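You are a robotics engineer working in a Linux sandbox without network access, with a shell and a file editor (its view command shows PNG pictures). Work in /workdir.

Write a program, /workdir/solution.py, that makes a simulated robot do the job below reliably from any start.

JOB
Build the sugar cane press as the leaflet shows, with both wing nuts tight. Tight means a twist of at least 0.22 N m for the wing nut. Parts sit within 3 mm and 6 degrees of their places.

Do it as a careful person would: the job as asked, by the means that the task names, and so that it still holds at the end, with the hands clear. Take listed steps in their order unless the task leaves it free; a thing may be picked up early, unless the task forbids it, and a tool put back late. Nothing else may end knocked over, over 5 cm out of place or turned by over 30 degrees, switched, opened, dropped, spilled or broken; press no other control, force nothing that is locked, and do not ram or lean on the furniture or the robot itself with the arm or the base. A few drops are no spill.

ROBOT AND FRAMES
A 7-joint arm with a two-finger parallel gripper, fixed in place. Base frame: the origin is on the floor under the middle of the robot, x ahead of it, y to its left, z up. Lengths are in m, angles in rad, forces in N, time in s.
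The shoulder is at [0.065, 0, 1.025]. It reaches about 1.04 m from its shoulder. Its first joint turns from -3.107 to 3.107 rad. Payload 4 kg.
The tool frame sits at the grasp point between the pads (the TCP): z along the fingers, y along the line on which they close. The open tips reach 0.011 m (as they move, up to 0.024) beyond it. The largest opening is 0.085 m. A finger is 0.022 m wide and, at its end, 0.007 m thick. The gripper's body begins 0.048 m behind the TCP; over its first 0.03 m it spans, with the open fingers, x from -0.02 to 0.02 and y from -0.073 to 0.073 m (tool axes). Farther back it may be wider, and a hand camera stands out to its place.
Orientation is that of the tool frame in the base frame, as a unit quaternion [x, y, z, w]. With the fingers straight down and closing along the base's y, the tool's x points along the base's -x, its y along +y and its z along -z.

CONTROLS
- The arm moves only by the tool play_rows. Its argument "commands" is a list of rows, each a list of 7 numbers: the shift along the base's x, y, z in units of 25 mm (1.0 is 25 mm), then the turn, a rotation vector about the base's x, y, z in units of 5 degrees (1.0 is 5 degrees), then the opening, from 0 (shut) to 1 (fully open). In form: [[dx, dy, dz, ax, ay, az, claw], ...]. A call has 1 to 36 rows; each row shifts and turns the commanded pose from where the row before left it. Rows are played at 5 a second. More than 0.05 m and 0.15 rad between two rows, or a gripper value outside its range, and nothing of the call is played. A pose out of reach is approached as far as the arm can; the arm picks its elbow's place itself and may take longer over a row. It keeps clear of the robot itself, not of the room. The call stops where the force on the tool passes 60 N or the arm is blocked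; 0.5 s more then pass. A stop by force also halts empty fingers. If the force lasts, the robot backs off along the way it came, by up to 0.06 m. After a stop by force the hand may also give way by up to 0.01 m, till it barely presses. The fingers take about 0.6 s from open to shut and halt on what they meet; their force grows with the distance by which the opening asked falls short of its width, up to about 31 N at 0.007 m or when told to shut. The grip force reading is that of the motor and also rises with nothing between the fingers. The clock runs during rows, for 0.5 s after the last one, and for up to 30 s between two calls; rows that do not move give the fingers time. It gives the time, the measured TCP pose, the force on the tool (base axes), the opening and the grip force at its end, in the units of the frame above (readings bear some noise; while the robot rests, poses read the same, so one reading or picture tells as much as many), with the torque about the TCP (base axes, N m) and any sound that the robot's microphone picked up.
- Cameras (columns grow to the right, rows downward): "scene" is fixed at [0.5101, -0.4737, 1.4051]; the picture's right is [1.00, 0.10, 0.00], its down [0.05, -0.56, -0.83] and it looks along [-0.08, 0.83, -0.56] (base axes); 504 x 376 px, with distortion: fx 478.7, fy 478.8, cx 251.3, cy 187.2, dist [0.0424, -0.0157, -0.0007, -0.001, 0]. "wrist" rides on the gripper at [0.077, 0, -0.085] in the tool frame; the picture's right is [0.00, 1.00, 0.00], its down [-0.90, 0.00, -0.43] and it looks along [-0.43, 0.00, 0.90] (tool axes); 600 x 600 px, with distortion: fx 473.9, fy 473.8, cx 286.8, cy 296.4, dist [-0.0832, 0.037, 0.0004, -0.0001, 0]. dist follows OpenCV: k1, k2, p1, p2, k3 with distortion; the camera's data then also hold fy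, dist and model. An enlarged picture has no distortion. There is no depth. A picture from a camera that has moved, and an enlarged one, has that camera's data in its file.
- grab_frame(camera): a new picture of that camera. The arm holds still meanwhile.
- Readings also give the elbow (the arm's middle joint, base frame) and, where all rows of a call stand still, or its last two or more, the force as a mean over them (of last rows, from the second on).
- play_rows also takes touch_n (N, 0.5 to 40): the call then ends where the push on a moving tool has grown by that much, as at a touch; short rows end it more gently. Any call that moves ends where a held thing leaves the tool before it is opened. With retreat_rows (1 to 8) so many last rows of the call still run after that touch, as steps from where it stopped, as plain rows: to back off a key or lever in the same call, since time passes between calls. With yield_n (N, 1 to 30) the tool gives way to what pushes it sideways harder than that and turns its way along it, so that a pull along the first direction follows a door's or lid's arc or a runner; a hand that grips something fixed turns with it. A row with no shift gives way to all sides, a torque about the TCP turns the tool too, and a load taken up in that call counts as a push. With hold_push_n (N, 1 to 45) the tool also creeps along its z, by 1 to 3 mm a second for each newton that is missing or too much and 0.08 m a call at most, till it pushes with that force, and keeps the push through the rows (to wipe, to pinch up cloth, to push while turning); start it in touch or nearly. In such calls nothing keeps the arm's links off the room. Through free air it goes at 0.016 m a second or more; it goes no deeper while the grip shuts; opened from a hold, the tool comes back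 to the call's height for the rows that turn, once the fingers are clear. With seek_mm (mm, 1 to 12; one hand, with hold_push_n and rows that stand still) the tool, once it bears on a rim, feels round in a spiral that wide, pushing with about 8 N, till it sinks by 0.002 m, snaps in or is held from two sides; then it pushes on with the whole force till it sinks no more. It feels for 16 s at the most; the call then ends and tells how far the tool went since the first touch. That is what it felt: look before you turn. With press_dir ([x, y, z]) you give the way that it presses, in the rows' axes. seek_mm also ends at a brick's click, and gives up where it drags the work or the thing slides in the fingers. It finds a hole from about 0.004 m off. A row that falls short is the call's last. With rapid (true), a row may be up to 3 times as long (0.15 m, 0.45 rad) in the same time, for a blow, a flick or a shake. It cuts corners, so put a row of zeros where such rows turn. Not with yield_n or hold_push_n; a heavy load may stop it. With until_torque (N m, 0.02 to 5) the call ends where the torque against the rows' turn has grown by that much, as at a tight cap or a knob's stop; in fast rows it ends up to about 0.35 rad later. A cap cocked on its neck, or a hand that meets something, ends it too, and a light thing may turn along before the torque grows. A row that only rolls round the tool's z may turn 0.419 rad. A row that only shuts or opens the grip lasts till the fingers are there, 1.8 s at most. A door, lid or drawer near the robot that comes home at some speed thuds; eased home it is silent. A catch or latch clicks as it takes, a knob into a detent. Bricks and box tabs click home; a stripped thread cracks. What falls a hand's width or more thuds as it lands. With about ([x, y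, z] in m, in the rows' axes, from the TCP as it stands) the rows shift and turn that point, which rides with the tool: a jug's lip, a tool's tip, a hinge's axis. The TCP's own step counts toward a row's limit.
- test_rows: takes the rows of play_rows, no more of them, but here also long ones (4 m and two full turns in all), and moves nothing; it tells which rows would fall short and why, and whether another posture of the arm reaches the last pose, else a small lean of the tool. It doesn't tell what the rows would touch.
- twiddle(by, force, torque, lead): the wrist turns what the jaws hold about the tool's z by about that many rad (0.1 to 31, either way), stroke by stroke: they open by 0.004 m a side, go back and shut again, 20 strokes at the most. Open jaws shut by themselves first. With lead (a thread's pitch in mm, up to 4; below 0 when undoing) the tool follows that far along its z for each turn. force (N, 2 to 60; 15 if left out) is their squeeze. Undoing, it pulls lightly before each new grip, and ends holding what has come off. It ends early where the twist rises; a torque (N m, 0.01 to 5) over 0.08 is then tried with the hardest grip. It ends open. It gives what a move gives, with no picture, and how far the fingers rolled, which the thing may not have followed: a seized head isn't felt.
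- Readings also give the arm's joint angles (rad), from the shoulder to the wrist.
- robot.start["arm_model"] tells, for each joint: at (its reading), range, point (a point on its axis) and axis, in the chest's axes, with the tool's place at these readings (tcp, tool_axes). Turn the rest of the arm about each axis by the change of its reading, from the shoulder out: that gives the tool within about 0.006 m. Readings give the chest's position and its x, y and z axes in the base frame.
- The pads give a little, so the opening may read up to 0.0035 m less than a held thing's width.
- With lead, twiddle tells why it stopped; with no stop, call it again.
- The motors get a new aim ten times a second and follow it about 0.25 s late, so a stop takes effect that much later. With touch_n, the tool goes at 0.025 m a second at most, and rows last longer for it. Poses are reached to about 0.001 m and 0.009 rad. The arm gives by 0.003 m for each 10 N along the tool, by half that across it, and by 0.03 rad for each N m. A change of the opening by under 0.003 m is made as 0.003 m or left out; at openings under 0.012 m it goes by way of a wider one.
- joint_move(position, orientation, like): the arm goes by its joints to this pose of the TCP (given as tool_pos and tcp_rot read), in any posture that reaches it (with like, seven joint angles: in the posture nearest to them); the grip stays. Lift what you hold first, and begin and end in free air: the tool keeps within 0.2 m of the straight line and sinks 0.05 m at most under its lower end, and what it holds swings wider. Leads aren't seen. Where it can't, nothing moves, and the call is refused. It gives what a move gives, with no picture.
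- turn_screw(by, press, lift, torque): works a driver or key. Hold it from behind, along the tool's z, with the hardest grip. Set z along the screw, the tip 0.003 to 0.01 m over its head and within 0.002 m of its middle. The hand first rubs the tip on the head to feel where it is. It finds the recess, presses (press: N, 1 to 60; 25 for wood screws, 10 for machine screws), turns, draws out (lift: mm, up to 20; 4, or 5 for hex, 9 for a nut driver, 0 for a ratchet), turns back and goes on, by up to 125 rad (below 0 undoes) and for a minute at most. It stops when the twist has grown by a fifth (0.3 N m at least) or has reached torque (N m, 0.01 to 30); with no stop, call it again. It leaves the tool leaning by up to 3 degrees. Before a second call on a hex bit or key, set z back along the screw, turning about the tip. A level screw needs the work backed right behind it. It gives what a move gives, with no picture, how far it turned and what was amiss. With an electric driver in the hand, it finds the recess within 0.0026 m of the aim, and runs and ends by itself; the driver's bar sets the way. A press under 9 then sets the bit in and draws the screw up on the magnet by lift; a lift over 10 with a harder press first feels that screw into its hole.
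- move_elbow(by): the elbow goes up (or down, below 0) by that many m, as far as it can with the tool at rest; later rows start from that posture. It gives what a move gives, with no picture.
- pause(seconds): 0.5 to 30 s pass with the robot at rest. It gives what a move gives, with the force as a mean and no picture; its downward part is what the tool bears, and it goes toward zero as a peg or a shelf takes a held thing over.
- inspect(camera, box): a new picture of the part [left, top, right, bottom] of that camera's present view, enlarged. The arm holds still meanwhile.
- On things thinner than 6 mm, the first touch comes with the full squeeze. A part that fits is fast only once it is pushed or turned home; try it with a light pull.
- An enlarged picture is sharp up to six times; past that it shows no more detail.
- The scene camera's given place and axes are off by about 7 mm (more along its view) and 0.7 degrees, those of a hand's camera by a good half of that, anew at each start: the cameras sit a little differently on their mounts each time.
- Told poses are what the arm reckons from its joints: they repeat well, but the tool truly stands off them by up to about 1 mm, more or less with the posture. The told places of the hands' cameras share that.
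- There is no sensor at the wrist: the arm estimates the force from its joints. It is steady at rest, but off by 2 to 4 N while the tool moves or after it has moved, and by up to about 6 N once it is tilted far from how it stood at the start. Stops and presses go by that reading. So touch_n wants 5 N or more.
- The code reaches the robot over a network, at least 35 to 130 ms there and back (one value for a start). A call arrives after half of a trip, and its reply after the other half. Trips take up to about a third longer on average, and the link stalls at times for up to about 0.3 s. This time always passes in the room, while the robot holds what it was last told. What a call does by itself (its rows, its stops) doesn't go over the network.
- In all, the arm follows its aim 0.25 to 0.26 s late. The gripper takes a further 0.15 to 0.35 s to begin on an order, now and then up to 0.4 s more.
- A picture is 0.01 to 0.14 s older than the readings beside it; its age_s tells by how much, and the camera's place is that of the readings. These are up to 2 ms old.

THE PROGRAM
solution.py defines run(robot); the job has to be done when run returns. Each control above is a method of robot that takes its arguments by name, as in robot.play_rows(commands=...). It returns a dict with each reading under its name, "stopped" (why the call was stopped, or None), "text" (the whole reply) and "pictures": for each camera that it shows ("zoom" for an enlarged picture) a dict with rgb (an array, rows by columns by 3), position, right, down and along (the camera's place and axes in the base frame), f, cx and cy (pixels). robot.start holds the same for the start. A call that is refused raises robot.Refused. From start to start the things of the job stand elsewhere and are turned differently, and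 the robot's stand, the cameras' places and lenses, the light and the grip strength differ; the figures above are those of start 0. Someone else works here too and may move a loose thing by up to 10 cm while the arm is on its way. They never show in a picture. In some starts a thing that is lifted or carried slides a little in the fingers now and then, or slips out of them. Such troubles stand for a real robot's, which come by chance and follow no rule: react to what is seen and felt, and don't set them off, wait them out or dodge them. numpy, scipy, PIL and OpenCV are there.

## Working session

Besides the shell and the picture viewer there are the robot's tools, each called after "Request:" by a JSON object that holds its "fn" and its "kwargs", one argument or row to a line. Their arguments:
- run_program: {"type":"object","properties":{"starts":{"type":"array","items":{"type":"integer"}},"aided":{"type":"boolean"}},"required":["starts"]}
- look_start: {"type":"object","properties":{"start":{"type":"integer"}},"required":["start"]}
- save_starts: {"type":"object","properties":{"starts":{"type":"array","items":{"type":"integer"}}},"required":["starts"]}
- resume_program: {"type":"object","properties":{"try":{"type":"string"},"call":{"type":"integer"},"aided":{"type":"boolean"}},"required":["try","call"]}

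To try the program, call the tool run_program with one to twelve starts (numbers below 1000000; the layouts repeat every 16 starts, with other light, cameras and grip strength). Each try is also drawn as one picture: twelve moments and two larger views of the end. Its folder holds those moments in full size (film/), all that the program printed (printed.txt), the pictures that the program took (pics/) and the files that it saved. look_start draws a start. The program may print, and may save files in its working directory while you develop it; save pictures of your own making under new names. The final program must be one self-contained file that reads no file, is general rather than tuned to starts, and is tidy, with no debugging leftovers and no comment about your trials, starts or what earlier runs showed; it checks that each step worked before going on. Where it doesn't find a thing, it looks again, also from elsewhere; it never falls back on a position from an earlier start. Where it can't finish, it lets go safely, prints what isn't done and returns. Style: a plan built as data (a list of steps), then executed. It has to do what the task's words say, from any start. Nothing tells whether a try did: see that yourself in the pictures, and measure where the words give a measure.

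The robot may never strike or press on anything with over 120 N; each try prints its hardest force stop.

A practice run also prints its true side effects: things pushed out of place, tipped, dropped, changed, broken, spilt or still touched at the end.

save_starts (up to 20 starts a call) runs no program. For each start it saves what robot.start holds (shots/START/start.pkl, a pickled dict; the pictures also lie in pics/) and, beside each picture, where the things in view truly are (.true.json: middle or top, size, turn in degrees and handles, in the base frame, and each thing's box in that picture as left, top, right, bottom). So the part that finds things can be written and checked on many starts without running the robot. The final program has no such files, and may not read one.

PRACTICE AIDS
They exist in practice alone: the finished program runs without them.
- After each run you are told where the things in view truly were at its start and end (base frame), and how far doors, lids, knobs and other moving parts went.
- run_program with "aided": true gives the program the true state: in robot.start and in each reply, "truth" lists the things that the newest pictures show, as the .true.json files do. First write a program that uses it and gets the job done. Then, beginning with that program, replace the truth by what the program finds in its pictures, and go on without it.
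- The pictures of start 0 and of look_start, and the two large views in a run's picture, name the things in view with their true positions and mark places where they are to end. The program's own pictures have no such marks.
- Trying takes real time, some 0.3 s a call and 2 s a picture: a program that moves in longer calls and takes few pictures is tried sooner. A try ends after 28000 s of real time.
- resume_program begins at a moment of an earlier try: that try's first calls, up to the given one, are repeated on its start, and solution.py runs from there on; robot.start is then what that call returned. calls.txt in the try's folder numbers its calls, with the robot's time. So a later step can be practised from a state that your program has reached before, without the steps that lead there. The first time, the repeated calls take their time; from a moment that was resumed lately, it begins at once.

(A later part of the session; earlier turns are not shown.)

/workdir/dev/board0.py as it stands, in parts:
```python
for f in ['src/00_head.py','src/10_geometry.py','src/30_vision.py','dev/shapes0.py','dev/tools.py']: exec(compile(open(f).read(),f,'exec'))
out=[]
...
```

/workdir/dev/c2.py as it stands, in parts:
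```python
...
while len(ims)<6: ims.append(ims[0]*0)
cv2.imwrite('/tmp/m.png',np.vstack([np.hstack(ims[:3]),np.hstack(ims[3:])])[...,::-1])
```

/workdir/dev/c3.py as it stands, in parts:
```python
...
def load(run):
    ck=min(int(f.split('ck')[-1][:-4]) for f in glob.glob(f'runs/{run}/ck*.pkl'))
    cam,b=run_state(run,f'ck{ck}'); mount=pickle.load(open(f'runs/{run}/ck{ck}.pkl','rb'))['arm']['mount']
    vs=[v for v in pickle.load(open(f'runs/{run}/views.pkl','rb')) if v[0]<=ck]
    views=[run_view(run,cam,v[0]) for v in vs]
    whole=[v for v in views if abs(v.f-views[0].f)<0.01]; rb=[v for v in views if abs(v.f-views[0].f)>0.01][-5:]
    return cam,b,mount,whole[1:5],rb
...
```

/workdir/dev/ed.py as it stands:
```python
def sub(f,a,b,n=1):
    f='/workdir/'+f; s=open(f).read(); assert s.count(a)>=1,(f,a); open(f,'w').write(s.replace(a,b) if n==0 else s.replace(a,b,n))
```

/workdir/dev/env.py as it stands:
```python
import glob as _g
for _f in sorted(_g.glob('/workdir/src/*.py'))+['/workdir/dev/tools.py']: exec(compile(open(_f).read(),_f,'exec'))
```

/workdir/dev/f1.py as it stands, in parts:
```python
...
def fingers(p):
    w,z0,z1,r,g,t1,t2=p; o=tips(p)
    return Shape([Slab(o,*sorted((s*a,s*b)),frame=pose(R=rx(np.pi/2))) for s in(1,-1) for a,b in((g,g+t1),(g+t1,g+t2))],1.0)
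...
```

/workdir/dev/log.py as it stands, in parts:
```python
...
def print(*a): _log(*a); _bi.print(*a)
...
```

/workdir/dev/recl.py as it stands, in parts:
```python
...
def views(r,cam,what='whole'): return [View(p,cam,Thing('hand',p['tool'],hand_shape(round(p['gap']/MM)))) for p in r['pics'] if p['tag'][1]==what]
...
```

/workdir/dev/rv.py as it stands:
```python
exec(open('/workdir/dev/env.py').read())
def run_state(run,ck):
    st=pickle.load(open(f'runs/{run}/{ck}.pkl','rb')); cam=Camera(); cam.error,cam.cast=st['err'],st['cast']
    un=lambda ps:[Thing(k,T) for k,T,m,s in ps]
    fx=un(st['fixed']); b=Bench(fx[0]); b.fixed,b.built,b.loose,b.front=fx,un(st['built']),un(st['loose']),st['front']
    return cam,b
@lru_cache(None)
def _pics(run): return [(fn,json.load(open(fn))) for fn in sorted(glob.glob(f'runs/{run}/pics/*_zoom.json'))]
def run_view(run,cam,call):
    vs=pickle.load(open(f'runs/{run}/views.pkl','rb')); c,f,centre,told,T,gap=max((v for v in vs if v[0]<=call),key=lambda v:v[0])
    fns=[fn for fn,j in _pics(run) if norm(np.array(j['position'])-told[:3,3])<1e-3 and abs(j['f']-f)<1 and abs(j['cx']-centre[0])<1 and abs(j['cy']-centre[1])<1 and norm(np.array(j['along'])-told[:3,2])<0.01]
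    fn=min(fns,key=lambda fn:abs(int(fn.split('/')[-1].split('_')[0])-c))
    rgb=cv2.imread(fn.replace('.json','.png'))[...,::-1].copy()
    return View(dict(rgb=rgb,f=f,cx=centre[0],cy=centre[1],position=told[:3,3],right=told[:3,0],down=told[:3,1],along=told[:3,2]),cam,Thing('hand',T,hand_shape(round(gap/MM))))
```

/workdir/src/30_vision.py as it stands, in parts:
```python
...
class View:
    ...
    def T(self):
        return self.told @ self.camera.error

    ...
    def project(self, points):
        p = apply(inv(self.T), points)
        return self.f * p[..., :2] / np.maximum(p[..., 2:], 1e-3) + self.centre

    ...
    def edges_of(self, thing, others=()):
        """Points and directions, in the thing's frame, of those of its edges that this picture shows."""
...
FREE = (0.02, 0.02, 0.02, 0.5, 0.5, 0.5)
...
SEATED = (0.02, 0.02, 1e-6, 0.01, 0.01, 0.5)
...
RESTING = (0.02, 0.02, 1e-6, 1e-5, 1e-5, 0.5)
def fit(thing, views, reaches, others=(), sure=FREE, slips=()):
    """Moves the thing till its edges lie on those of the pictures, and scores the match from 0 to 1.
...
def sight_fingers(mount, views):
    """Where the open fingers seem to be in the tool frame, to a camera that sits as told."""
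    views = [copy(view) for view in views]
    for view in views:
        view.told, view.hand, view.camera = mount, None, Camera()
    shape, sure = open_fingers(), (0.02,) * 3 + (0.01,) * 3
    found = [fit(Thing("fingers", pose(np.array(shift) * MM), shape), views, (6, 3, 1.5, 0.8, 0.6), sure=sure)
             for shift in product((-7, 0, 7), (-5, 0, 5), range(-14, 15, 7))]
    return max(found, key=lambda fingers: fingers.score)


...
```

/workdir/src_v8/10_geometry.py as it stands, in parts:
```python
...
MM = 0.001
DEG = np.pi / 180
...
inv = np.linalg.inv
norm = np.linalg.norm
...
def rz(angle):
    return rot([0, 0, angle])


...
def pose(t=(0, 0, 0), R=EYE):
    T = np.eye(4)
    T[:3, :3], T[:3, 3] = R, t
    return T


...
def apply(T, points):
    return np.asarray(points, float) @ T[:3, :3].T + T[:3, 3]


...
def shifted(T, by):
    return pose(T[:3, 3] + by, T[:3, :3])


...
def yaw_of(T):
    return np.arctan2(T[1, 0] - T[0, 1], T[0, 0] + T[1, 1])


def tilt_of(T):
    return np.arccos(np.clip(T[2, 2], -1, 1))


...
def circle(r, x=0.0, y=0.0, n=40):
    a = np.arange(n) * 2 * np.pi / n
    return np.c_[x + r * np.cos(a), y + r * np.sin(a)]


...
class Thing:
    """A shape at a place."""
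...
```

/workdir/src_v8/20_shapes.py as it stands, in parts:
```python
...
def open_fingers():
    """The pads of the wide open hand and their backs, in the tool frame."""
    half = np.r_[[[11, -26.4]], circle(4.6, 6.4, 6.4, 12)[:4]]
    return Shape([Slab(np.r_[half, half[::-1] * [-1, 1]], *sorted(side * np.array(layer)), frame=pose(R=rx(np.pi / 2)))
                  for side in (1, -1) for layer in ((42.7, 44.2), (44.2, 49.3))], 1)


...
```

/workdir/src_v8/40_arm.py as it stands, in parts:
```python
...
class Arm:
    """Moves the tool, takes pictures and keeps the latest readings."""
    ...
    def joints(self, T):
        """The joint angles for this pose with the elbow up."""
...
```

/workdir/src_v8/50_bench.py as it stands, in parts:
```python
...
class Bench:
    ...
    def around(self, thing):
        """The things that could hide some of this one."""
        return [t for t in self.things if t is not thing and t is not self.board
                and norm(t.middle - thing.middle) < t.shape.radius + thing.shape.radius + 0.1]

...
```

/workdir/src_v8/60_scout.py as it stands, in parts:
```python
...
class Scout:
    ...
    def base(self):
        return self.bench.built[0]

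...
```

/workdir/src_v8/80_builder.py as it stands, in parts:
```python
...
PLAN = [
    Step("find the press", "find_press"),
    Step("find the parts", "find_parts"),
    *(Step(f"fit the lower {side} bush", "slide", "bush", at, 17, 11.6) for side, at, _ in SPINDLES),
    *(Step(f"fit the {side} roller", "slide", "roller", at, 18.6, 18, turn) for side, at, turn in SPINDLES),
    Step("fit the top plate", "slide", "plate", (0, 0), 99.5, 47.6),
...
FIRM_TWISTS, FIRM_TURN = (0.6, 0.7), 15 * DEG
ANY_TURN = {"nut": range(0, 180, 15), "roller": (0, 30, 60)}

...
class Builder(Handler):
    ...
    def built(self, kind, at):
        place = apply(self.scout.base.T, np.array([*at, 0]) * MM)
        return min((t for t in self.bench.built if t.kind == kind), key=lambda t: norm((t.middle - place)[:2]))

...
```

```bash
cd /workdir; python3 - <<'E'
exec(open('/workdir/dev/ed.py').read())
sub('src/30_vision.py','''    shape, sure = open_fingers(), (0.02,) * 3 + (0.01,) * 3
    found = [fit(Thing("fingers", pose(np.array(shift) * MM), shape), views, (6, 3, 1.5, 0.8, 0.6), sure=sure)
             for shift in product((-7, 0, 7), (-5, 0, 5), range(-14, 15, 7))]
    return max(found, key=lambda fingers: fingers.score)
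''','''    best, sure = Thing("fingers", pose(), open_fingers()), (0.02,) * 3 + (0.01,) * 3
    for spacing in np.array([7, 4]) * MM:
        starts = [shifted(pose(best.T[:3, 3]), spacing * np.array(at)) for at in product((-1, 0, 1), (-1, 0, 1), range(-2, 3))]
        found = [fit(Thing("fingers", T, best.shape), views, (6, 3, 1.5, 0.8, 0.6), sure=sure) for T in starts]
        best = max([best, *found], key=lambda fingers: fingers.score)
    return best
''')
E
python3 dev/build.py; grep -n "class Thing" -A28 src/10_geometry.py
cat > dev/q4.py <<'E'
exec(open('/workdir/dev/rv.py').read())
np.set_printoptions(precision=2,suppress=True,linewidth=200)
for run in [d[5:] for d in sorted(glob.glob('runs/07[017]_*'))]:
    try:
        ck=min(int(f.split('ck')[-1][:-4]) for f in glob.glob(f'runs/{run}/ck*.pkl'))
        a=Arm.__new__(Arm); a.__dict__.update(pickle.load(open(f'runs/{run}/ck{ck}.pkl','rb'))['arm'])
        vs=pickle.load(open(f'runs/{run}/views.pkl','rb'))
    except Exception as e: print(run,e); continue
    q=np.array([a.joints(v[4]) for v in vs]); k=q[:,0].argmax()
    print(run,len(vs),'max q1',q[k],'call',vs[k][0],'n>1.5',(q[:,0]>1.5).sum(),'n>1.7',(q[:,0]>1.7).sum())
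E
python3 dev/q4.py
```

```text
2131 lines
230:class Thing:
231-    """A shape at a place."""
232-
233-    def __init__(self, kind, T, shape=None):
234-        self.kind, self.T, self.shape = kind, T, shape or SHAPES[kind]
235-        self.score, self.merit = 0.0, 1.0
236-
237-    @property
238-    def middle(self):
239-        return apply(self.T, self.shape.middle)
240-
241-    @property
242-    def points(self):
243-        return apply(self.T, self.shape.points)
244-
245-    def distance(self, points):
246-        return self.shape.distance(apply(inv(self.T), points))
247-
248-    def hides(self, points, eye):
249-        into = inv(self.T)
250-        return self.shape.hides(apply(into, points), apply(into, eye))
251-
252-
070_start54 2184 max q1 [1.48 0.75 0.   0.7  0.28 1.71 0.09] call 2203 n>1.5 0 n>1.7 0
070_start55 618 max q1 [1.43 0.71 0.   2.11 1.36 0.66 0.53] call 748 n>1.5 0 n>1.7 0
070_start58 1703 max q1 [ 1.42  0.7   0.    0.95  0.46  1.24 -0.31] call 2494 n>1.5 0 n>1.7 0
070_start65 327 max q1 [1.97 0.79 0.   1.83 1.25 0.64 0.87] call 494 n>1.5 24 n>1.7 5
070_start66 334 max q1 [ 1.79  0.73  0.    0.78  0.6   1.66 -1.8 ] call 810 n>1.5 21 n>1.7 1
070_start67 372 max q1 [ 1.69  0.71  0.    1.31 -0.13  1.24  1.07] call 265 n>1.5 21 n>1.7 0
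070_start69 337 max q1 [1.18 1.09 0.   1.09 0.67 1.33 0.92] call 487 n>1.5 0 n>1.7 0
070_start70 263 max q1 [1.1  0.3  0.   2.11 0.09 0.69 0.26] call 154 n>1.5 0 n>1.7 0
070_start71 565 max q1 [ 1.48  1.09  0.    1.36  0.97  1.28 -0.85] call 956 n>1.5 0 n>1.7 0
070_start72 364 max q1 [ 1.52  1.34  0.    0.75  0.9   1.65 -2.25] call 430 n>1.5 2 n>1.7 0
070_start73 459 max q1 [ 2.    0.97  0.    1.46  1.05  1.16 -2.36] call 399 n>1.5 80 n>1.7 21
070_start74 490 max q1 [ 1.42  0.7   0.    0.94  0.44  1.25 -0.29] call 141 n>1.5 0 n>1.7 0
071_start75 370 max q1 [1.93 1.08 0.   1.15 0.73 1.36 0.85] call 340 n>1.5 29 n>1.7 8
071_start77 612 max q1 [ 1.47  0.86  0.    0.53  0.41  1.71 -0.17] call 212 n>1.5 0 n>1.7 0
071_start78 342 max q1 [1.25 0.8  0.   1.95 1.48 0.74 0.58] call 412 n>1.5 0 n>1.7 0
071_start79 306 max q1 [1.75 1.28 0.   0.64 0.39 1.9  0.54] call 253 n>1.5 42 n>1.7 4
071_start80 322 max q1 [1.7  0.96 0.   0.63 0.2  1.43 0.13] call 316 n>1.5 21 n>1.7 0
071_start81 401 max q1 [1.97 0.79 0.   1.83 1.25 0.64 0.88] call 558 n>1.5 19 n>1.7 3
071_start82 442 max q1 [2.08 0.81 0.   0.61 0.3  1.61 0.19] call 125 n>1.5 38 n>1.7 9
071_start83 374 max q1 [ 1.84  0.77  0.    0.68  0.54  1.86 -2.16] call 533 n>1.5 25 n>1.7 5
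071_start84 412 max q1 [ 2.09  1.26  0.    0.65  0.81  1.81 -0.61] call 634 n>1.5 74 n>1.7 37
071_start88 340 max q1 [ 1.56  1.19  0.    1.16  1.03  1.36 -2.34] call 367 n>1.5 2 n>1.7 0
071_start89 499 max q1 [ 2.    0.98  0.    1.46  1.06  1.16 -2.36] call 384 n>1.5 72 n>1.7 17
071_start92 685 max q1 [2.12 0.77 0.   0.7  0.17 1.45 0.43] call 239 n>1.5 85 n>1.7 32
077_start85 868 max q1 [2.25 0.72 0.   0.79 0.29 1.88 2.73] call 1402 n>1.5 89 n>1.7 78
077_start86 366 max q1 [ 0.97  0.63  0.    1.51  0.04  0.98 -0.29] call 472 n>1.5 0 n>1.7 0
077_start87 365 max q1 [1.34 0.66 0.   2.07 1.17 0.56 0.82] call 547 n>1.5 0 n>1.7 0
077_start90 457 max q1 [ 1.13  0.92  0.    0.92  0.04  1.29 -0.43] call 471 n>1.5 0 n>1.7 0
077_start91 553 max q1 [ 1.91  0.94  0.    0.76 -0.06  1.41 -0.19] call 375 n>1.5 19 n>1.7 13
077_start93 352 max q1 [ 1.22  0.45  0.    1.31  0.65  1.37 -1.73] call 3 n>1.5 0 n>1.7 0
077_start94 488 max q1 [1.01 0.29 0.   2.1  0.07 0.7  0.37] call 497 n>1.5 0 n>1.7 0
077_start95 412 max q1 [1.75 1.26 0.   0.66 0.39 1.87 0.53] call 328 n>1.5 47 n>1.7 3
077_start96 698 max q1 [ 1.74  0.77  0.    0.73  0.61  1.63 -1.77] call 1021 n>1.5 79 n>1.7 27
077_start97 376 max q1 [1.97 0.79 0.   1.82 1.24 0.64 0.89] call 475 n>1.5 18 n>1.7 4
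077_start98 279 max q1 [ 1.72  0.81  0.    1.15  0.08  1.17 -0.32] call 389 n>1.5 16 n>1.7 1
077_start99 959 max q1 [ 2.22  0.77  0.    0.71  0.46  1.78 -0.48] call 346 n>1.5 71 n>1.7 44
```

```bash
cd /workdir; grep -n "blocked\|NOT ARRIVED\|refused" runs/077_start85/log.txt | cut -c1-260 | head -40; echo; grep -n "== fit the turning bar" -A70 runs/077_start97/log.txt | cut -c1-220 | head -120
```

```text
153:[847s c872]    trouble: the robot refused to joint_move (it found no way there; nothing moved)
154:[861s c892]    trouble: the robot refused to joint_move (it found no way there; nothing moved)
155:[862s c894]    trouble: the robot refused to joint_move (it found no way there; nothing moved)
176:[1058s c1073]    trouble: the robot refused to joint_move (it found no way there; nothing moved)
178:[1058s c1075]    trouble: the robot refused to joint_move (it found no way there; nothing moved)
180:[1059s c1077]    trouble: the robot refused to joint_move (it found no way there; nothing moved)
182:[1060s c1079]    trouble: the robot refused to joint_move (it found no way there; nothing moved)
184:[1061s c1081]    trouble: the robot refused to joint_move (it found no way there; nothing moved)
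185:[1061s c1081]    NOT ARRIVED [-176.8  568.9   27.4] [ 1.9  0.7 -0.4  0.9  0.6  2.   2.2]
186:[1069s c1097]    trouble: the robot refused to joint_move (it found no way there; nothing moved)
188:[1070s c1099]    trouble: the robot refused to joint_move (it found no way there; nothing moved)
190:[1071s c1101]    trouble: the robot refused to joint_move (it found no way there; nothing moved)
192:[1072s c1103]    trouble: the robot refused to joint_move (it found no way there; nothing moved)
193:[1073s c1104]    call play_rows stop: stopped in row 3: the arm was blocked (arm near the robot's body); the commanded pose is n F [-4.7  1.5 -0.9] gap 85.1 q3 -0.84 ["out of reach, approached as far as the arm can: row 3 (row 3: the arm would meet the rob
203:[1164s c1171]    trouble: the robot refused to joint_move (it found no way there; nothing moved)
205:[1165s c1173]    trouble: the robot refused to joint_move (it found no way there; nothing moved)
207:[1166s c1175]    trouble: the robot refused to joint_move (it found no way there; nothing moved)
209:[1166s c1177]    trouble: the robot refused to joint_move (it found no way there; nothing moved)
211:[1167s c1179]    trouble: the robot refused to joint_move (it found no way there; nothing moved)
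212:[1167s c1179]    NOT ARRIVED [-177.4  569.2   28.8] [ 1.9  0.7 -0.4  0.9  0.6  2.1  2.2]
213:[1176s c1197]    trouble: the robot refused to joint_move (it found no way there; nothing moved)
215:[1178s c1199]    trouble: the robot refused to joint_move (it found no way there; nothing moved)
217:[1179s c1201]    trouble: the robot refused to joint_move (it found no way there; nothing moved)
219:[1180s c1203]    trouble: the robot refused to joint_move (it found no way there; nothing moved)
221:[1181s c1205]    trouble: the robot refused to joint_move (it found no way there; nothing moved)
223:[1182s c1207]    trouble: the robot refused to joint_move (it found no way there; nothing moved)
224:[1182s c1207]    NOT ARRIVED [-596.9  955.4    6.6] [ 2.   0.8 -0.9  0.8  0.8  2.   2.5]
225:[1183s c1209]    call play_rows stop: stopped in row 1: the arm was blocked (arm near the robot's body); the commanded pose is n F [-3.6  0.   1.1] gap 85.1 q3 -0.86 
235:[1272s c1272]    trouble: the robot refused to joint_move (it found no way there; nothing moved)
237:[1273s c1274]    trouble: the robot refused to joint_move (it found no way there; nothing moved)
239:[1274s c1276]    trouble: the robot refused to joint_move (it found no way there; nothing moved)
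241:[1274s c1278]    trouble: the robot refused to joint_move (it found no way there; nothing moved)
243:[1275s c1280]    trouble: the robot refused to joint_move (it found no way there; nothing moved)
244:[1275s c1280]    NOT ARRIVED [-176.2  570.2   28.5] [ 1.9  0.7 -0.4  0.9  0.6  2.1  2.2]
245:[1282s c1293]    trouble: the robot refused to joint_move (it found no way there; nothing moved)
247:[1282s c1295]    trouble: the robot refused to joint_move (it found no way there; nothing moved)
249:[1284s c1297]    trouble: the robot refused to joint_move (it found no way there; nothing moved)
251:[1286s c1299]    trouble: the robot refused to joint_move (it found no way there; nothing moved)
253:[1287s c1301]    trouble: the robot refused to joint_move (it found no way there; nothing moved)
255:[1288s c1303]    trouble: the robot refused to joint_move (it found no way there; nothing moved)

303:[1200s c877] == fit the turning bar
304-[1209s c885]   study bar score 0.61 moved 2.2 tilt 0 [  -0.4 -114.5    2.2] yaw 180.0 lean [-0.1  0.2]
305-[1209s c885]   plan w18.0 play 6.0 lean 0 up None 0.1s
306-[1214s c887]    reach_round bar 0.68 shift [-1. -0.  0.] turn [ 1.1 -2.1  0.1]
307-[1217s c889]    guarded8 free left [ 0.6  0.4 -0.1] F [ 1.5 -0.4  0. ]
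308-[1221s c893]    load 0.29/0.28 gap 17.9 shift [-0.1  0.   0.4] turn [-0.1 -0.6  0. ]
309-[1224s c895]    load 0.27/0.28 gap 17.9 shift [-0.  -0.   0.5] turn [-0.  -0.5 -0. ]
310-[1224s c896]    track_base base 0.47 shift [ 0.6  1.3 -0. ] turn [ 0.  -0.   0.5]
311-[1224s c897]    sight_built gear 0.79 shift [-0.  -1.6  0. ] turn [-0.   0.  -0.6]
312-[1229s c899]    guarded9 free left [ 0.5  0.4 -0.2] F [ 0.8 -0.1 -0.7]
313-[1233s c903]    guarded9 free left [0.  0.4 3.2] F [ 0.5 -1.1  1.8]
314-[1236s c907]    in place: None
315-[1236s c907]    trouble: the bar is not seen in its place
316-To fit the turning bar: the bar is not seen in its place.
317-[1236s c907] !! recover
318-[1243s c913]    in place: None
319-[1245s c916]   scan +bar[39, 80, 118]t161m0.42
320-[1259s c923] survey {'bar': 1}
321-[1266s c928]    call pause stop:  F [ 0.6 -1.6  0. ] gap 85.1 q3 0.04 
322-[1266s c938]   scan -bar[39, 80, 118]t161m0.42
323-[1266s c938]    trouble: the bar is not where it was seen
324-To fit the turning bar: the bar is not where it was seen.
325-[1266s c938] !! recover
326-[1277s c945]    in place: None
327-[1282s c949]   scan +bar[-13, 98, 72]t154m0.38
328-[1303s c964]   scan -bar[-13, 98, 72]t154m0.38 +bar[57, 53, 122]t161m0.39
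329-[1303s c964]    trouble: the bar is not where it was seen
330-[1320s c978]   study bar score 0.43 moved 53.5 tilt 20 [  6.2  50.4 122. ] yaw -2.7 lean [-13.6  15.1]
331-[1320s c978] survey {'bar': 1}
332-[1330s c984]   study bar score 0.53 moved 17.6 tilt 15 [  4.2  43.4 107.2] yaw 179.8 lean [-14.9   3.5]
333-[1330s c984]   plan w21.8 play 6.0 lean 8 up 0 3.8s
334-[1338s c986]    reach_round bar 0.21 shift [-5.2 -0.  -0. ] turn [-1.1  0.2 -0.7]
335-[1338s c986]    trouble: the bar is not where it was seen
336-To fit the turning bar: the bar is not where it was seen.
337-[1338s c986] !! recover
338-[1346s c992]    in place: None
339-[1363s c1002] survey {'bar': 1}
340-[1374s c1015]   study bar score 0.68 moved 31.4 tilt 0 [  1.   60.2 135.9] yaw -179.9 lean [-0. -0.]
341-[1374s c1015]   plan w18.0 play 6.0 lean 0 up None 0.1s
342-[1379s c1017]    reach_round bar 0.65 shift [-0.1 -0.8  0. ] turn [ 1.4 -2.4  0.2]
343-[1382s c1019]    guarded8 free left [-0.6  0.1 -0.1] F [ 1.3 -1.3  0.1]
344-[1386s c1023]    load 0.22/0.18 gap 17.9 shift [-0.1 -0.2 -0.2] turn [ 0.4  1.  -0. ]
345-[1388s c1025]    load 0.23/0.25 gap 17.9 shift [-0.  -0.1  0.1] turn [-0.2 -0.4 -0.1]
346-[1388s c1026]    track_base base 0.40 shift [1.2 1.2 0. ] turn [-0.   0.   1.5]
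347-[1388s c1027]    sight_built gear 0.68 shift [-0.6 -1.8 -0. ] turn [ 0.   0.  -1.7]
348-[1392s c1029]    guarded9 free left [-0.3  1.  -0.7] F [ 1.5 -1.  -2.6]
349-[1397s c1033]    guarded9 free left [-0.   0.1  2.5] F [ 1.4 -0.9  2.8]
350-[1401s c1037]    placed bar 0.54 fill 0.81 shown 0.54
351-[1401s c1037]    in place: [ 3.2 -1.8  0. ] yaw -179.9 lean [-0.6  0.7]
352-The press is built.
353-[1402s c1038] END pics 376 real 1569s
```

```bash
cd /workdir; ls runs/077_start97/v08[89]* runs/077_start97/v09[01]* runs/077_start97/v10[23]*; grep -h "in place" runs/07[017]_*/log.txt | grep -c None; for r in runs/07[017]_*; do grep -A400 "== fit the turning bar" $r/log.txt | grep "in place\|placed\|track_base\|sight_built" | sed 's/.*c[0-9]*\] *//' | tr '\n' '|' | cut -c1-330; echo; done
```

```text
runs/077_start97/v0885_study.jpg
runs/077_start97/v0887_reach_round.jpg
runs/077_start97/v0893_load.jpg
runs/077_start97/v0895_load.jpg
runs/077_start97/v0896_track_base.jpg
runs/077_start97/v0897_sight_built.jpg
runs/077_start97/v0907_notplaced.jpg
runs/077_start97/v0913_notplaced.jpg
runs/077_start97/v0916_scan.jpg
runs/077_start97/v1023_load.jpg
runs/077_start97/v1025_load.jpg
runs/077_start97/v1026_track_base.jpg
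runs/077_start97/v1027_sight_built.jpg
runs/077_start97/v1037_placed.jpg
84
track_base base 0.65 shift [ 0.1  0.9 -0. ] turn [ 0.  -0.  -0.1]|sight_built gear 0.74 shift [-0.2 -0.4  0. ] turn [-0.   0.  -0.1]|placed bar 0.73 fill 0.80 shown 0.62|in place: [-0.7 -0.1  0. ] yaw -179.2 lean [-0.7 -0.4]|

track_base base 0.49 shift [ 0.3  0.  -0. ] turn [ 0.  -0.   0.1]|sight_built gear 0.78 shift [ 0.  -0.4  0. ] turn [-0.   0.   0.8]|placed bar 0.69 fill 0.71 shown 0.57|in place: [ 0.7 -0.5  0. ] yaw 179.9 lean [-0.7 -0.4]|

track_base base 0.52 shift [ 0.3  0.3 -0. ] turn [ 0.  -0.   0.2]|sight_built gear 0.77 shift [0. 0. 0.] turn [-0.   0.  -0.4]|placed bar 0.72 fill 0.75 shown 0.63|in place: [-0.3  1.3  0. ] yaw 180.0 lean [ 0.3 -0.8]|

track_base base 0.70 shift [-0.8  0.7 -0. ] turn [ 0. -0. -0.]|track_base base 0.45 shift [ 0.5  0.7 -0. ] turn [ 0.   0.  -0.1]|sight_built gear 0.11 shift [ 0.2 -0.6  0. ] turn [ 0.   0.  -2.6]|placed bar 0.65 fill 0.68 shown 0.59|in place: [ 1.  -1.1  0. ] yaw 180.0 lean [-0.3  0.1]|

track_base base 0.52 shift [ 0.6  0.9 -0. ] turn [0.  0.  0.3]|sight_built gear 0.79 shift [-0.2 -0.4 -0. ] turn [ 0.   0.  -1.4]|placed bar 0.75 fill 0.72 shown 0.60|in place: [-0.6 -0.3  0. ] yaw 179.9 lean [ 0.3 -0.3]|

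placed bar 0.10 fill 0.33 shown 1.00|in place: None|track_base base 0.52 shift [ 0.5  0.3 -0. ] turn [0.  0.  0.2]|sight_built gear 0.77 shift [-0.1 -0.1  0. ] turn [-0.  -0.   0.1]|placed bar 0.62 fill 0.73 shown 0.60|in place: [0.4 0.5 0. ] yaw -0.2 lean [ 0.8 -0.2]|

track_base base 0.52 shift [0.9 0.1 0. ] turn [-0.   0.   0.6]|sight_built gear 0.77 shift [-1.6 -0.5  0. ] turn [-0.  -0.  -1.9]|placed bar 0.69 fill 0.72 shown 0.60|in place: [-0.5 -1.   0. ] yaw -0.1 lean [ 0.7 -0.5]|

track_base base 0.73 shift [ 0.6 -0.3 -0. ] turn [-0. -0.  0.]|sight_built gear 0.79 shift [ 0.4 -0.2 -0. ] turn [0. 0. 2.]|placed bar 0.74 fill 0.71 shown 0.55|in place: [-1.7  0.2  0. ] yaw 179.4 lean [ 0.2 -0.2]|

track_base base 0.46 shift [ 0.6  0.4 -0. ] turn [ 0.  -0.   0.2]|sight_built gear 0.80 shift [-0.6  0.1  0. ] turn [-0.   0.  -1.7]|placed bar 0.70 fill 0.68 shown 0.64|in place: [ 0.  -1.6  0. ] yaw -0.2 lean [ 0.5 -0.4]|

track_base base 0.62 shift [0.7 0.3 0. ] turn [ 0.  -0.  -0.2]|sight_built gear 0.73 shift [-1.4 -0.   0. ] turn [-0.   0.   0.2]|placed bar 0.69 fill 0.78 shown 0.57|in place: [-0.9  0.   0. ] yaw -180.0 lean [ 0.9 -0.5]|

track_base base 0.55 shift [ 0.6  0.7 -0. ] turn [ 0.  -0.   0.5]|sight_built gear 0.77 shift [ 0.2 -1.   0. ] turn [-0.   0.   1.3]|placed bar 0.66 fill 0.63 shown 0.55|in place: [-0.5 -0.2  0. ] yaw -180.0 lean [-0.2  0. ]|

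track_base base 0.71 shift [ 0.6 -0.3  0. ] turn [-0. -0. -0.]|sight_built gear 0.79 shift [ 0.2 -0.   0. ] turn [-0.   0.  -1.5]|placed bar 0.76 fill 0.71 shown 0.64|in place: [-0.6 -0.2  0. ] yaw 0.1 lean [ 0.3 -0.7]|

in place: None|track_base base 0.63 shift [2.6 2.2 0. ] turn [ 0.   0.  -0.1]|track_base base 0.62 shift [-0.2 -0.1  0. ] turn [0. 0. 0.]|track_base base 0.60 shift [1.2 1.3 0. ] turn [ 0.  -0.   0.2]|sight_built gear 0.10 shift [-0.  -0.2 -0. ] turn [-0.  0. -0.]|placed bar 0.73 fill 0.80 shown 0.60|in place: [ 1.5 -3.   0. ] y

track_base base 0.40 shift [-0.5  0.2 -0. ] turn [ 0.  -0.   0.3]|sight_built gear 0.71 shift [ 0.6 -0.3 -0. ] turn [ 0.   0.  -0.4]|placed bar 0.71 fill 0.75 shown 0.57|in place: [ 1.7 -0.4  0. ] yaw 0.4 lean [-0.3  0.3]|

track_base base 0.55 shift [ 0.9  0.2 -0. ] turn [-0.  -0.   0.5]|sight_built gear 0.79 shift [-0.7  0.1  0. ] turn [-0.   0.  -0.6]|placed bar 0.69 fill 0.72 shown 0.65|in place: [ 0.1 -0.   0. ] yaw -0.3 lean [ 0.6 -0.3]|

track_base base 0.46 shift [-0.2  0.  -0. ] turn [ 0.  -0.   0.1]|sight_built gear 0.76 shift [ 0.2 -0.2  0. ] turn [-0.  -0.   0.7]|placed bar 0.70 fill 0.62 shown 0.56|in place: [ 0.2 -0.1  0. ] yaw 179.6 lean [-0.8 -1. ]|

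track_base base 0.50 shift [-0.4 -0.2 -0. ] turn [ 0.  -0.   0.1]|sight_built gear 0.59 shift [ 0.5 -0.2 -0. ] turn [ 0.  -0.   0.3]|placed bar 0.67 fill 0.75 shown 0.61|in place: [-0.4  0.   0. ] yaw -0.1 lean [0.  0.8]|

track_base base 0.49 shift [ 0.5  0.8 -0. ] turn [-0.  -0.   0.3]|sight_built gear 0.76 shift [-0.6 -0.7  0. ] turn [-0.  -0.  -0.2]|placed bar 0.69 fill 0.73 shown 0.54|in place: [-0.5 -0.7  0. ] yaw -180.0 lean [-0.8 -0.2]|

track_base base 0.66 shift [-0.1  0.9 -0. ] turn [ 0. -0. -0.]|sight_built gear 0.76 shift [-0.1 -0.1  0. ] turn [-0.  -0.  -1.1]|placed bar 0.70 fill 0.67 shown 0.58|in place: [0.2 0.9 0. ] yaw -180.0 lean [ 0.5 -0.3]|

track_base base 0.62 shift [1.2 1.6 0. ] turn [ 0.  -0.   0.1]|sight_built gear 0.71 shift [-1.9 -0.7  0. ] turn [-0.  -0.  -1.1]|placed bar 0.66 fill 0.67 shown 0.59|in place: [-0.1 -2.4  0. ] yaw -179.5 lean [ 0.  -0.1]|

track_base base 0.44 shift [0.6 0.7 0. ] turn [-0.  -0.   0.4]|sight_built gear 0.78 shift [ 0.  -0.7  0. ] turn [-0.  -0.  -0.2]|placed bar 0.73 fill 0.69 shown 0.57|in place: [ 0.9 -0.7  0. ] yaw 179.8 lean [-0.8 -0.9]|

track_base base 0.53 shift [ 0.3 -0.3 -0. ] turn [ 0.  -0.   0.1]|sight_built gear 0.76 shift [-0.4  0.3  0. ] turn [-0.   0.  -0.6]|placed bar 0.73 fill 0.70 shown 0.57|in place: [-0.   0.3  0. ] yaw -179.8 lean [ 0.8 -0.4]|

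track_base base 0.54 shift [ 0.4  1.5 -0. ] turn [ 0.  -0.   0.5]|sight_built gear 0.78 shift [-0.5 -1.2  0. ] turn [-0.   0.  -0.8]|placed bar 0.68 fill 0.76 shown 0.55|in place: [ 0.8 -0.3  0. ] yaw -179.5 lean [ 0.2 -0. ]|

track_base base 0.54 shift [-0.4  0.3 -0. ] turn [ 0.  -0.  -0.1]|sight_built gear 0.72 shift [-0.4  0.6 -0. ] turn [ 0.   0.  -0.8]|placed bar 0.64 fill 0.77 shown 0.63|in place: [ 1.4 -1.1  0. ] yaw 0.2 lean [-0.3  0.3]|


track_base base 0.58 shift [ 1.3  0.3 -0. ] turn [-0.   0.   0.5]|sight_built gear 0.78 shift [-0.4 -0.5  0. ] turn [-0.   0.   0.1]|placed bar 0.76 fill 0.84 shown 0.58|in place: [ 0.3 -0.   0. ] yaw 179.9 lean [ 0.1 -0.2]|

in place: None|track_base base 0.49 shift [2.3 1.3 0. ] turn [-0.  -0.   1.6]|sight_built gear 0.27 shift [-2.  -1.3 -0. ] turn [-0.  0. -1.]|placed bar 0.75 fill 0.73 shown 0.54|in place: [ 0.7 -1.9  0. ] yaw 0.3 lean [-0.   0.5]|

track_base base 0.55 shift [ 0.3 -2.3  0. ] turn [ 0.  -0.  -0.3]|sight_built gear 0.74 shift [0.3 0.9 0. ] turn [-0.   0.   0.6]|placed bar 0.59 fill 0.77 shown 0.54|in place: [-3.2  0.1  0. ] yaw -0.3 lean [0.2 0.1]|

track_base base 0.45 shift [ 1.3  0.8 -0. ] turn [0.  0.  0.5]|sight_built gear 0.79 shift [-0.1 -0.2  0. ] turn [-0.  -0.   0.2]|placed bar 0.72 fill 0.71 shown 0.61|in place: [0.1 1.3 0. ] yaw 0.2 lean [ 0.7 -0.3]|

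track_base base 0.48 shift [-0.6  0.3 -0. ] turn [-0.   0.  -0.1]|sight_built gear 0.61 shift [-0.1 -0.2 -0. ] turn [ 0.  -0.   0.2]|placed bar 0.64 fill 0.76 shown 0.59|in place: [ 1.2 -0.7  0. ] yaw -179.9 lean [-0.6 -0.1]|


track_base base 0.49 shift [-0.5  0.2 -0. ] turn [-0.   0.  -0.1]|sight_built gear 0.61 shift [0.3 0.4 0. ] turn [0.  0.  1.2]|placed bar 0.71 fill 0.74 shown 0.54|in place: [1.1 0.1 0. ] yaw 0.1 lean [0.4 0.6]|

track_base base 0.50 shift [-0.1 -0.8 -0. ] turn [ 0.  -0.   0.1]|sight_built gear 0.65 shift [ 0.2  0.3 -0. ] turn [ 0.  -0.   1.4]|placed bar 0.65 fill 0.81 shown 0.51|in place: [-0.1 -0.2  0. ] yaw -0.2 lean [-0.1  1. ]|

track_base base 0.47 shift [ 0.6  1.3 -0. ] turn [ 0.  -0.   0.5]|sight_built gear 0.79 shift [-0.  -1.6  0. ] turn [-0.   0.  -0.6]|in place: None|in place: None|in place: None|in place: None|track_base base 0.40 shift [1.2 1.2 0. ] turn [-0.   0.   1.5]|sight_built gear 0.68 shift [-0.6 -1.8 -0. ] turn [ 0.   0.  -1.7]|placed 

track_base base 0.53 shift [ 0.5  1.1 -0. ] turn [ 0.  -0.   0.4]|sight_built gear 0.71 shift [-0.8 -0.9 -0. ] turn [-0.   0.  -0.2]|placed bar 0.54 fill 0.76 shown 0.58|in place: [-0.4  0.6  0. ] yaw -0.0 lean [0.7 0.2]|

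track_base base 0.62 shift [-0.1 -0.5 -0. ] turn [-0.  -0.   0.1]|sight_built gear 0.73 shift [-0.6  0.8  0. ] turn [-0.  -0.   2.1]|placed bar 0.57 fill 0.67 shown 0.60|in place: [-0.7  0.8  0. ] yaw -179.7 lean [0.3 0.2]|
```

```bash
cd /workdir; cat > dev/b3.py <<'E'
exec(open('/workdir/dev/rv.py').read())
np.set_printoptions(precision=1,suppress=True,linewidth=200)
run='077_start97'
cam,b=run_state(run,'rc907'); base=b.built[0]; step=PLAN[-1]
seat=base.T@pose(np.array([*step.at,step.height])*MM)
gear=min((t for t in b.built if t.kind=='gear'),key=lambda t:norm((t.T-seat)[:2,3]))
print('gear',(inv(seat)@gear.T)[:3,3]*1000)
ims=[]
for c in (907,913,945,992):
    v=run_view(run,cam,c)
    for turn in (0,np.pi):
        t=Thing('bar',seat@pose(R=rz(turn))); others=[o for o in b.around(t) if o in b.built]
        fit(t,[v],(3,1.5,0.8),others,SEATED); d=inv(seat)@t.T
        u=fit(Thing('bar',seat@pose(R=rz(turn))),[v],(6,3,1.5,0.8),others,FREE); e=inv(seat)@u.T
        print(c,turn,round(t.score,2),d[:3,3]*1000,yaw_of(d)/DEG,'free',round(u.score,2),e[:3,3]*1000,yaw_of(e)/DEG,tilt_of(e)/DEG,'eye',(v.eye-seat[:3,3])*1000)
    g=fit(Thing('base',base.T),[v],(4,2,0.8),b.around(base)+[t],RESTING); print('   base',g.score,(inv(base.T)@g.T)[:3,3]*1000,yaw_of(inv(base.T)@g.T)/DEG)
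    im=v.rgb.copy()
    for th in (t,base):
        p,_=v.edges_of(th,others if th is t else b.around(base)+[t])
        for u in v.project(apply(th.T,p)): cv2.circle(im,tuple(np.round(u*16).astype(int)),14,(0,255,255),-1,cv2.LINE_AA,4)
    ims.append(cv2.resize(im,(600,600)))
cv2.imwrite('/tmp/m.png',np.vstack([np.hstack(ims[:2]),np.hstack(ims[2:])])[...,::-1])
E
python3 dev/b3.py
```

```text
gear [  1.9  -1.3 -12. ]
907 0 0.72 [ 1.7 -1.3  0. ] -0.11047677179743423 free 0.76 [ 0.8 -1.3  3.3] -0.22469966598870378 0.25252345250593694 eye [-51.2  46.2 177.2]
907 3.141592653589793 0.55 [ 5.3 -0.3  0. ] 179.76722341163017 free 0.7 [ 12.2  -0.9 -10.7] 179.81061762291847 1.4010877379871116 eye [-51.2  46.2 177.2]
   base 0.5540142526721429 [ 2.1 -0.7 -0. ] -0.33929058851589455
913 0 0.63 [ 1.7 -1.7  0. ] -0.09717490486331007 free 0.64 [ 2.3 -1.3 -1.4] -0.3278182209271194 0.39296998939315275 eye [-130.4   -2.5  325.2]
913 3.141592653589793 0.63 [ 1.7 -1.7  0. ] 179.9032374659189 free 0.64 [ 2.3 -1.4 -1.2] 179.69353842955258 0.34267879820895647 eye [-130.4   -2.5  325.2]
   base 0.6390927628830924 [ 1.3 -1.2  0. ] -0.31568248142706373
945 0 0.67 [ 1.8 -1.4  0. ] -0.18172122162781096 free 0.68 [-0.8 -1.8  4.3] -0.19041571700571805 1.8819351516646206 eye [-92.8  90.1 325.7]
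945 3.141592653589793 0.67 [ 1.9 -1.9  0. ] 179.84433857281996 free 0.71 [ 1.  -2.   1.4] 179.8144868221204 0.9049270097729301 eye [-92.8  90.1 325.7]
   base 0.6087294556831102 [ 1.5 -1.1 -0. ] -0.4049995420229401
992 0 0.66 [ 2.3 -1.8  0. ] -0.2497777443312018 free 0.68 [-0.  -1.6  4. ] -0.294046605180732 1.7084337833449563 eye [-93.3  90.3 326.2]
992 3.141592653589793 0.67 [ 2.4 -1.8  0. ] 179.75366966437733 free 0.71 [ 0.5 -1.8  3. ] 179.6998572221081 1.4175077997626198 eye [-93.3  90.3 326.2]
   base 0.614995840711311 [ 1.1 -0.8 -0. ] -0.43061886699632956
```

View /tmp/m.png

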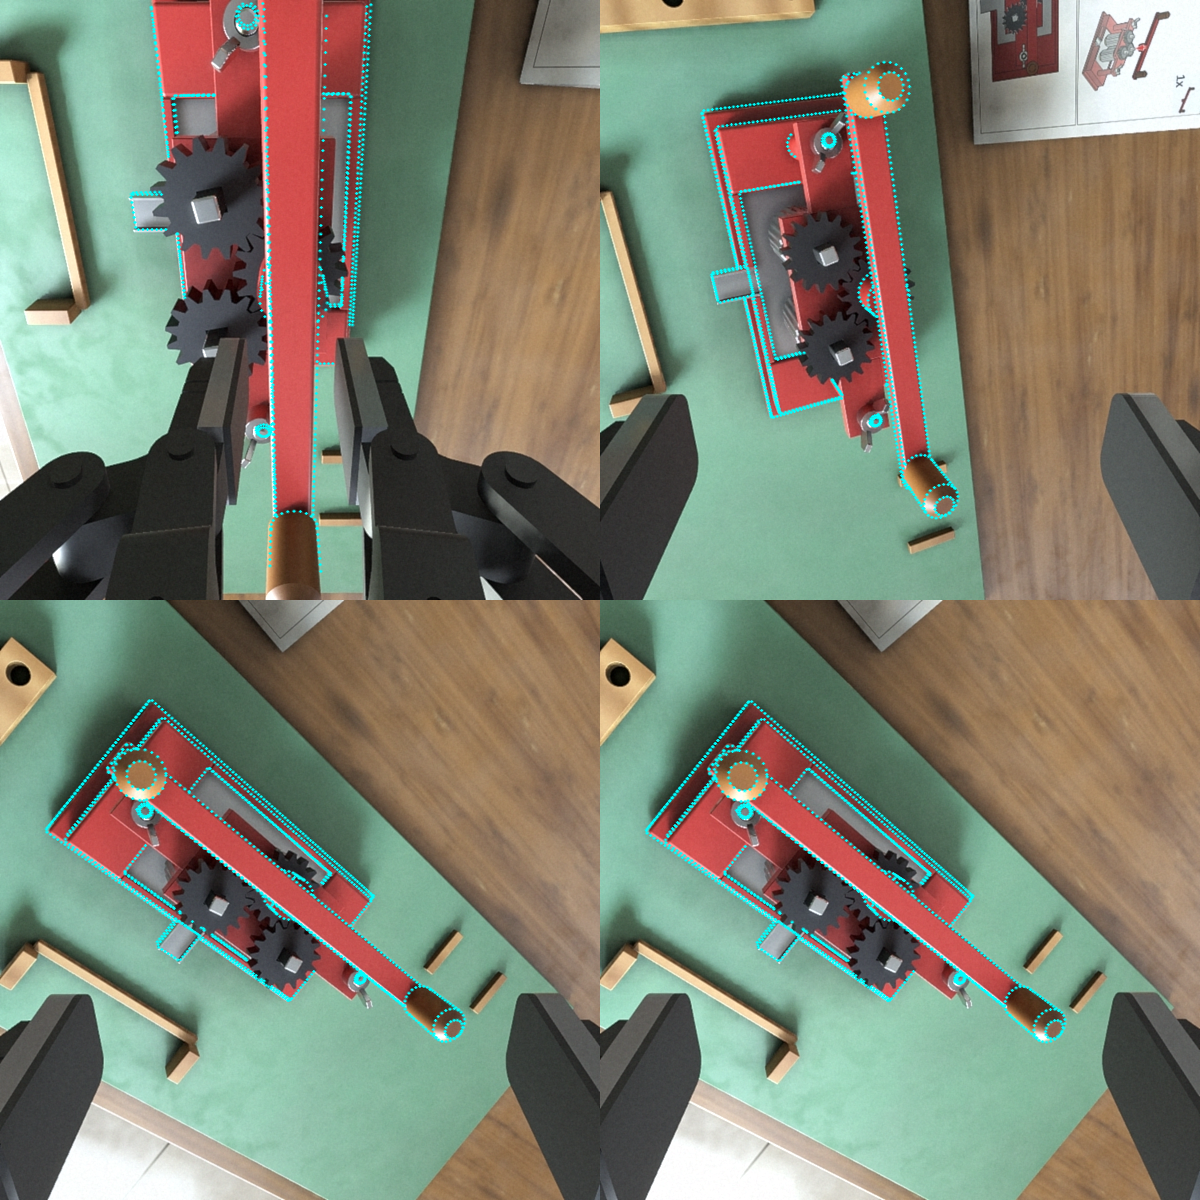

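```bash
cd /workdir; python3 - <<'E'
exec(open('/workdir/dev/ed.py').read())
sub('src/80_builder.py','ANY_TURN = {"nut": range(0, 180, 15), "roller": (0, 30, 60)}','ANY_TURN = {"nut": range(0, 180, 15), "roller": (0, 30, 60), "bar": range(0, 360, 90)}')
E
python3 dev/build.py; grep -n "==\|trouble\|LOST\|put \|plan\|survey\|ROOM\|DRAG\|NOT ARR" runs/077_start99/log.txt | cut -c1-150 | head -170
```

```text
2131 lines
1:[0s c0] == find the press
6:[40s c23] == find the parts
16:[183s c290]    trouble: the robot refused to joint_move (it found no way there; nothing moved)
18:[185s c292]    trouble: the robot refused to joint_move (it found no way there; nothing moved)
20:[186s c294]    trouble: the robot refused to joint_move (it found no way there; nothing moved)
22:[187s c296]    trouble: the robot refused to joint_move (it found no way there; nothing moved)
24:[188s c298]    trouble: the robot refused to joint_move (it found no way there; nothing moved)
26:[188s c300]    trouble: the robot refused to joint_move (it found no way there; nothing moved)
27:[188s c300]    NOT ARRIVED [10.4 -2.2 10.1] [ 1.9  1.  -1.1  0.6  1.2  1.9 -0.1]
29:[194s c313]    trouble: the robot refused to joint_move (it found no way there; nothing moved)
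31:[194s c315]    trouble: the robot refused to joint_move (it found no way there; nothing moved)
33:[196s c317]    trouble: the robot refused to joint_move (it found no way there; nothing moved)
35:[197s c319]    trouble: the robot refused to joint_move (it found no way there; nothing moved)
37:[198s c321]    trouble: the robot refused to joint_move (it found no way there; nothing moved)
38:[198s c321]    NOT ARRIVED [-82.7 106.4  32.6] [ 1.9  0.9 -1.1  0.7  1.3  2.1 -0.7]
40:[202s c335]    trouble: the robot refused to joint_move (it found no way there; nothing moved)
42:[203s c337]    trouble: the robot refused to joint_move (it found no way there; nothing moved)
44:[204s c339]    trouble: the robot refused to joint_move (it found no way there; nothing moved)
46:[205s c341]    trouble: the robot refused to joint_move (it found no way there; nothing moved)
48:[206s c343]    trouble: the robot refused to joint_move (it found no way there; nothing moved)
49:[206s c343]    NOT ARRIVED [-359.6  130.4   -7.2] [ 1.9  0.9 -1.1  0.7  1.3  2.1 -0.7]
52:[249s c424] survey {'bush': 6, 'roller': 3, 'plate': 1, 'bar': 1, 'gear': 3, 'nut': 2}
53:[249s c424] == fit the lower back bush
55:[261s c432]   plan w30.0 play 6.0 lean 1 up None 0.7s
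66:[285s c453] == fit the lower left bush
68:[296s c465]   plan w30.0 play 6.0 lean 0 up None 1.2s
79:[320s c487] == fit the lower right bush
82:[330s c499]   plan w30.0 play 6.0 lean 1 up None 1.4s
93:[353s c520] == fit the back roller
96:[363s c534]   plan w9.6 play 6.0 lean 0 up None 0.9s
107:[386s c555] == fit the left roller
110:[397s c569]   plan w9.6 play 6.0 lean 0 up None 0.4s
121:[422s c591] == fit the right roller
124:[437s c617]   plan w9.6 play 6.0 lean 0 up None 0.8s
135:[462s c638] == fit the top plate
137:[474s c668]   plan w68.0 play 6.0 lean 0 up None 0.1s
146:[504s c689] == fit the upper back bush
148:[511s c695]   plan w30.0 play 6.0 lean 1 up None 0.6s
158:[538s c715] == fit the upper left bush
160:[549s c729]   plan w30.0 play 6.0 lean 0 up None 0.6s
170:[575s c749] == fit the upper right bush
172:[584s c756]   plan w30.0 play 6.0 lean 1 up None 0.6s
182:[609s c776] == put on the left wing nut
184:[621s c801]   plan w11.9 play 6.0 lean 8 up 35 5.0s
190:[657s c821]   put [ 391.5 -131.     0. ] yaw -155.0 lean [-0. -0.]
193:[679s c865]   plan w37.5 play 6.0 lean 3 up 90 5.0s
200:[712s c885]   put [357.6  11.4   8.5] yaw -135.0 lean [-63.6 -63.7]
202:[724s c902]   plan w11.9 play 6.0 lean 8 up 35 4.7s
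208:[756s c922]   put [295.2  -2.3   0. ] yaw -135.0 lean [-0. -0.]
210:[766s c943]   plan w37.5 play 6.0 lean 1 up None 1.5s
219:[791s c962] == put on the right wing nut
222:[797s c973]    trouble: the nut is not where it was seen
223:To put on the right wing nut: the nut is not where it was seen.
226:[891s c1162]    trouble: the robot refused to joint_move (it found no way there; nothing moved)
228:[894s c1164]    trouble: the robot refused to joint_move (it found no way there; nothing moved)
230:[895s c1166]    trouble: the robot refused to joint_move (it found no way there; nothing moved)
232:[895s c1168]    trouble: the robot refused to joint_move (it found no way there; nothing moved)
234:[896s c1170]    trouble: the robot refused to joint_move (it found no way there; nothing moved)
236:[897s c1172]    trouble: the robot refused to joint_move (it found no way there; nothing moved)
237:[897s c1172]    NOT ARRIVED [10.1 -2.2  9.2] [ 1.9  1.  -1.2  0.6  1.3  1.9 -0.1]
239:[900s c1178]    trouble: the robot refused to joint_move (it found no way there; nothing moved)
241:[900s c1180]    trouble: the robot refused to joint_move (it found no way there; nothing moved)
243:[901s c1182]    trouble: the robot refused to joint_move (it found no way there; nothing moved)
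245:[902s c1184]    trouble: the robot refused to joint_move (it found no way there; nothing moved)
247:[903s c1186]    trouble: the robot refused to joint_move (it found no way there; nothing moved)
248:[903s c1186]    NOT ARRIVED [-83.7 109.   32.7] [ 1.9  0.9 -1.1  0.7  1.3  2.1 -0.7]
250:[904s c1191]    trouble: the robot refused to joint_move (it found no way there; nothing moved)
252:[905s c1193]    trouble: the robot refused to joint_move (it found no way there; nothing moved)
254:[906s c1195]    trouble: the robot refused to joint_move (it found no way there; nothing moved)
256:[907s c1197]    trouble: the robot refused to joint_move (it found no way there; nothing moved)
258:[908s c1199]    trouble: the robot refused to joint_move (it found no way there; nothing moved)
259:[908s c1199]    NOT ARRIVED [-360.6  132.6   -7.1] [ 1.9  0.9 -1.1  0.7  1.3  2.1 -0.7]
262:[947s c1274] survey {'bar': 1, 'gear': 3, 'nut': 1}
264:[957s c1291]   plan w37.5 play 6.0 lean 1 up None 1.5s
274:[989s c1314] == tighten the left wing nut
301:[1148s c1400] == tighten the right wing nut
324:[1298s c1479] == fit the back gear
326:[1307s c1490]   plan w48.1 play 6.0 lean 0 up None 0.2s
337:[1332s c1512] == fit the left gear
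339:[1344s c1528]   plan w48.1 play 6.0 lean 1 up None 0.2s
350:[1371s c1551] == fit the right gear
352:[1382s c1565]   plan w48.1 play 6.0 lean 0 up None 0.2s
363:[1408s c1587] == fit the turning bar
365:[1417s c1595]   plan w18.0 play 6.0 lean 0 up None 0.1s
```

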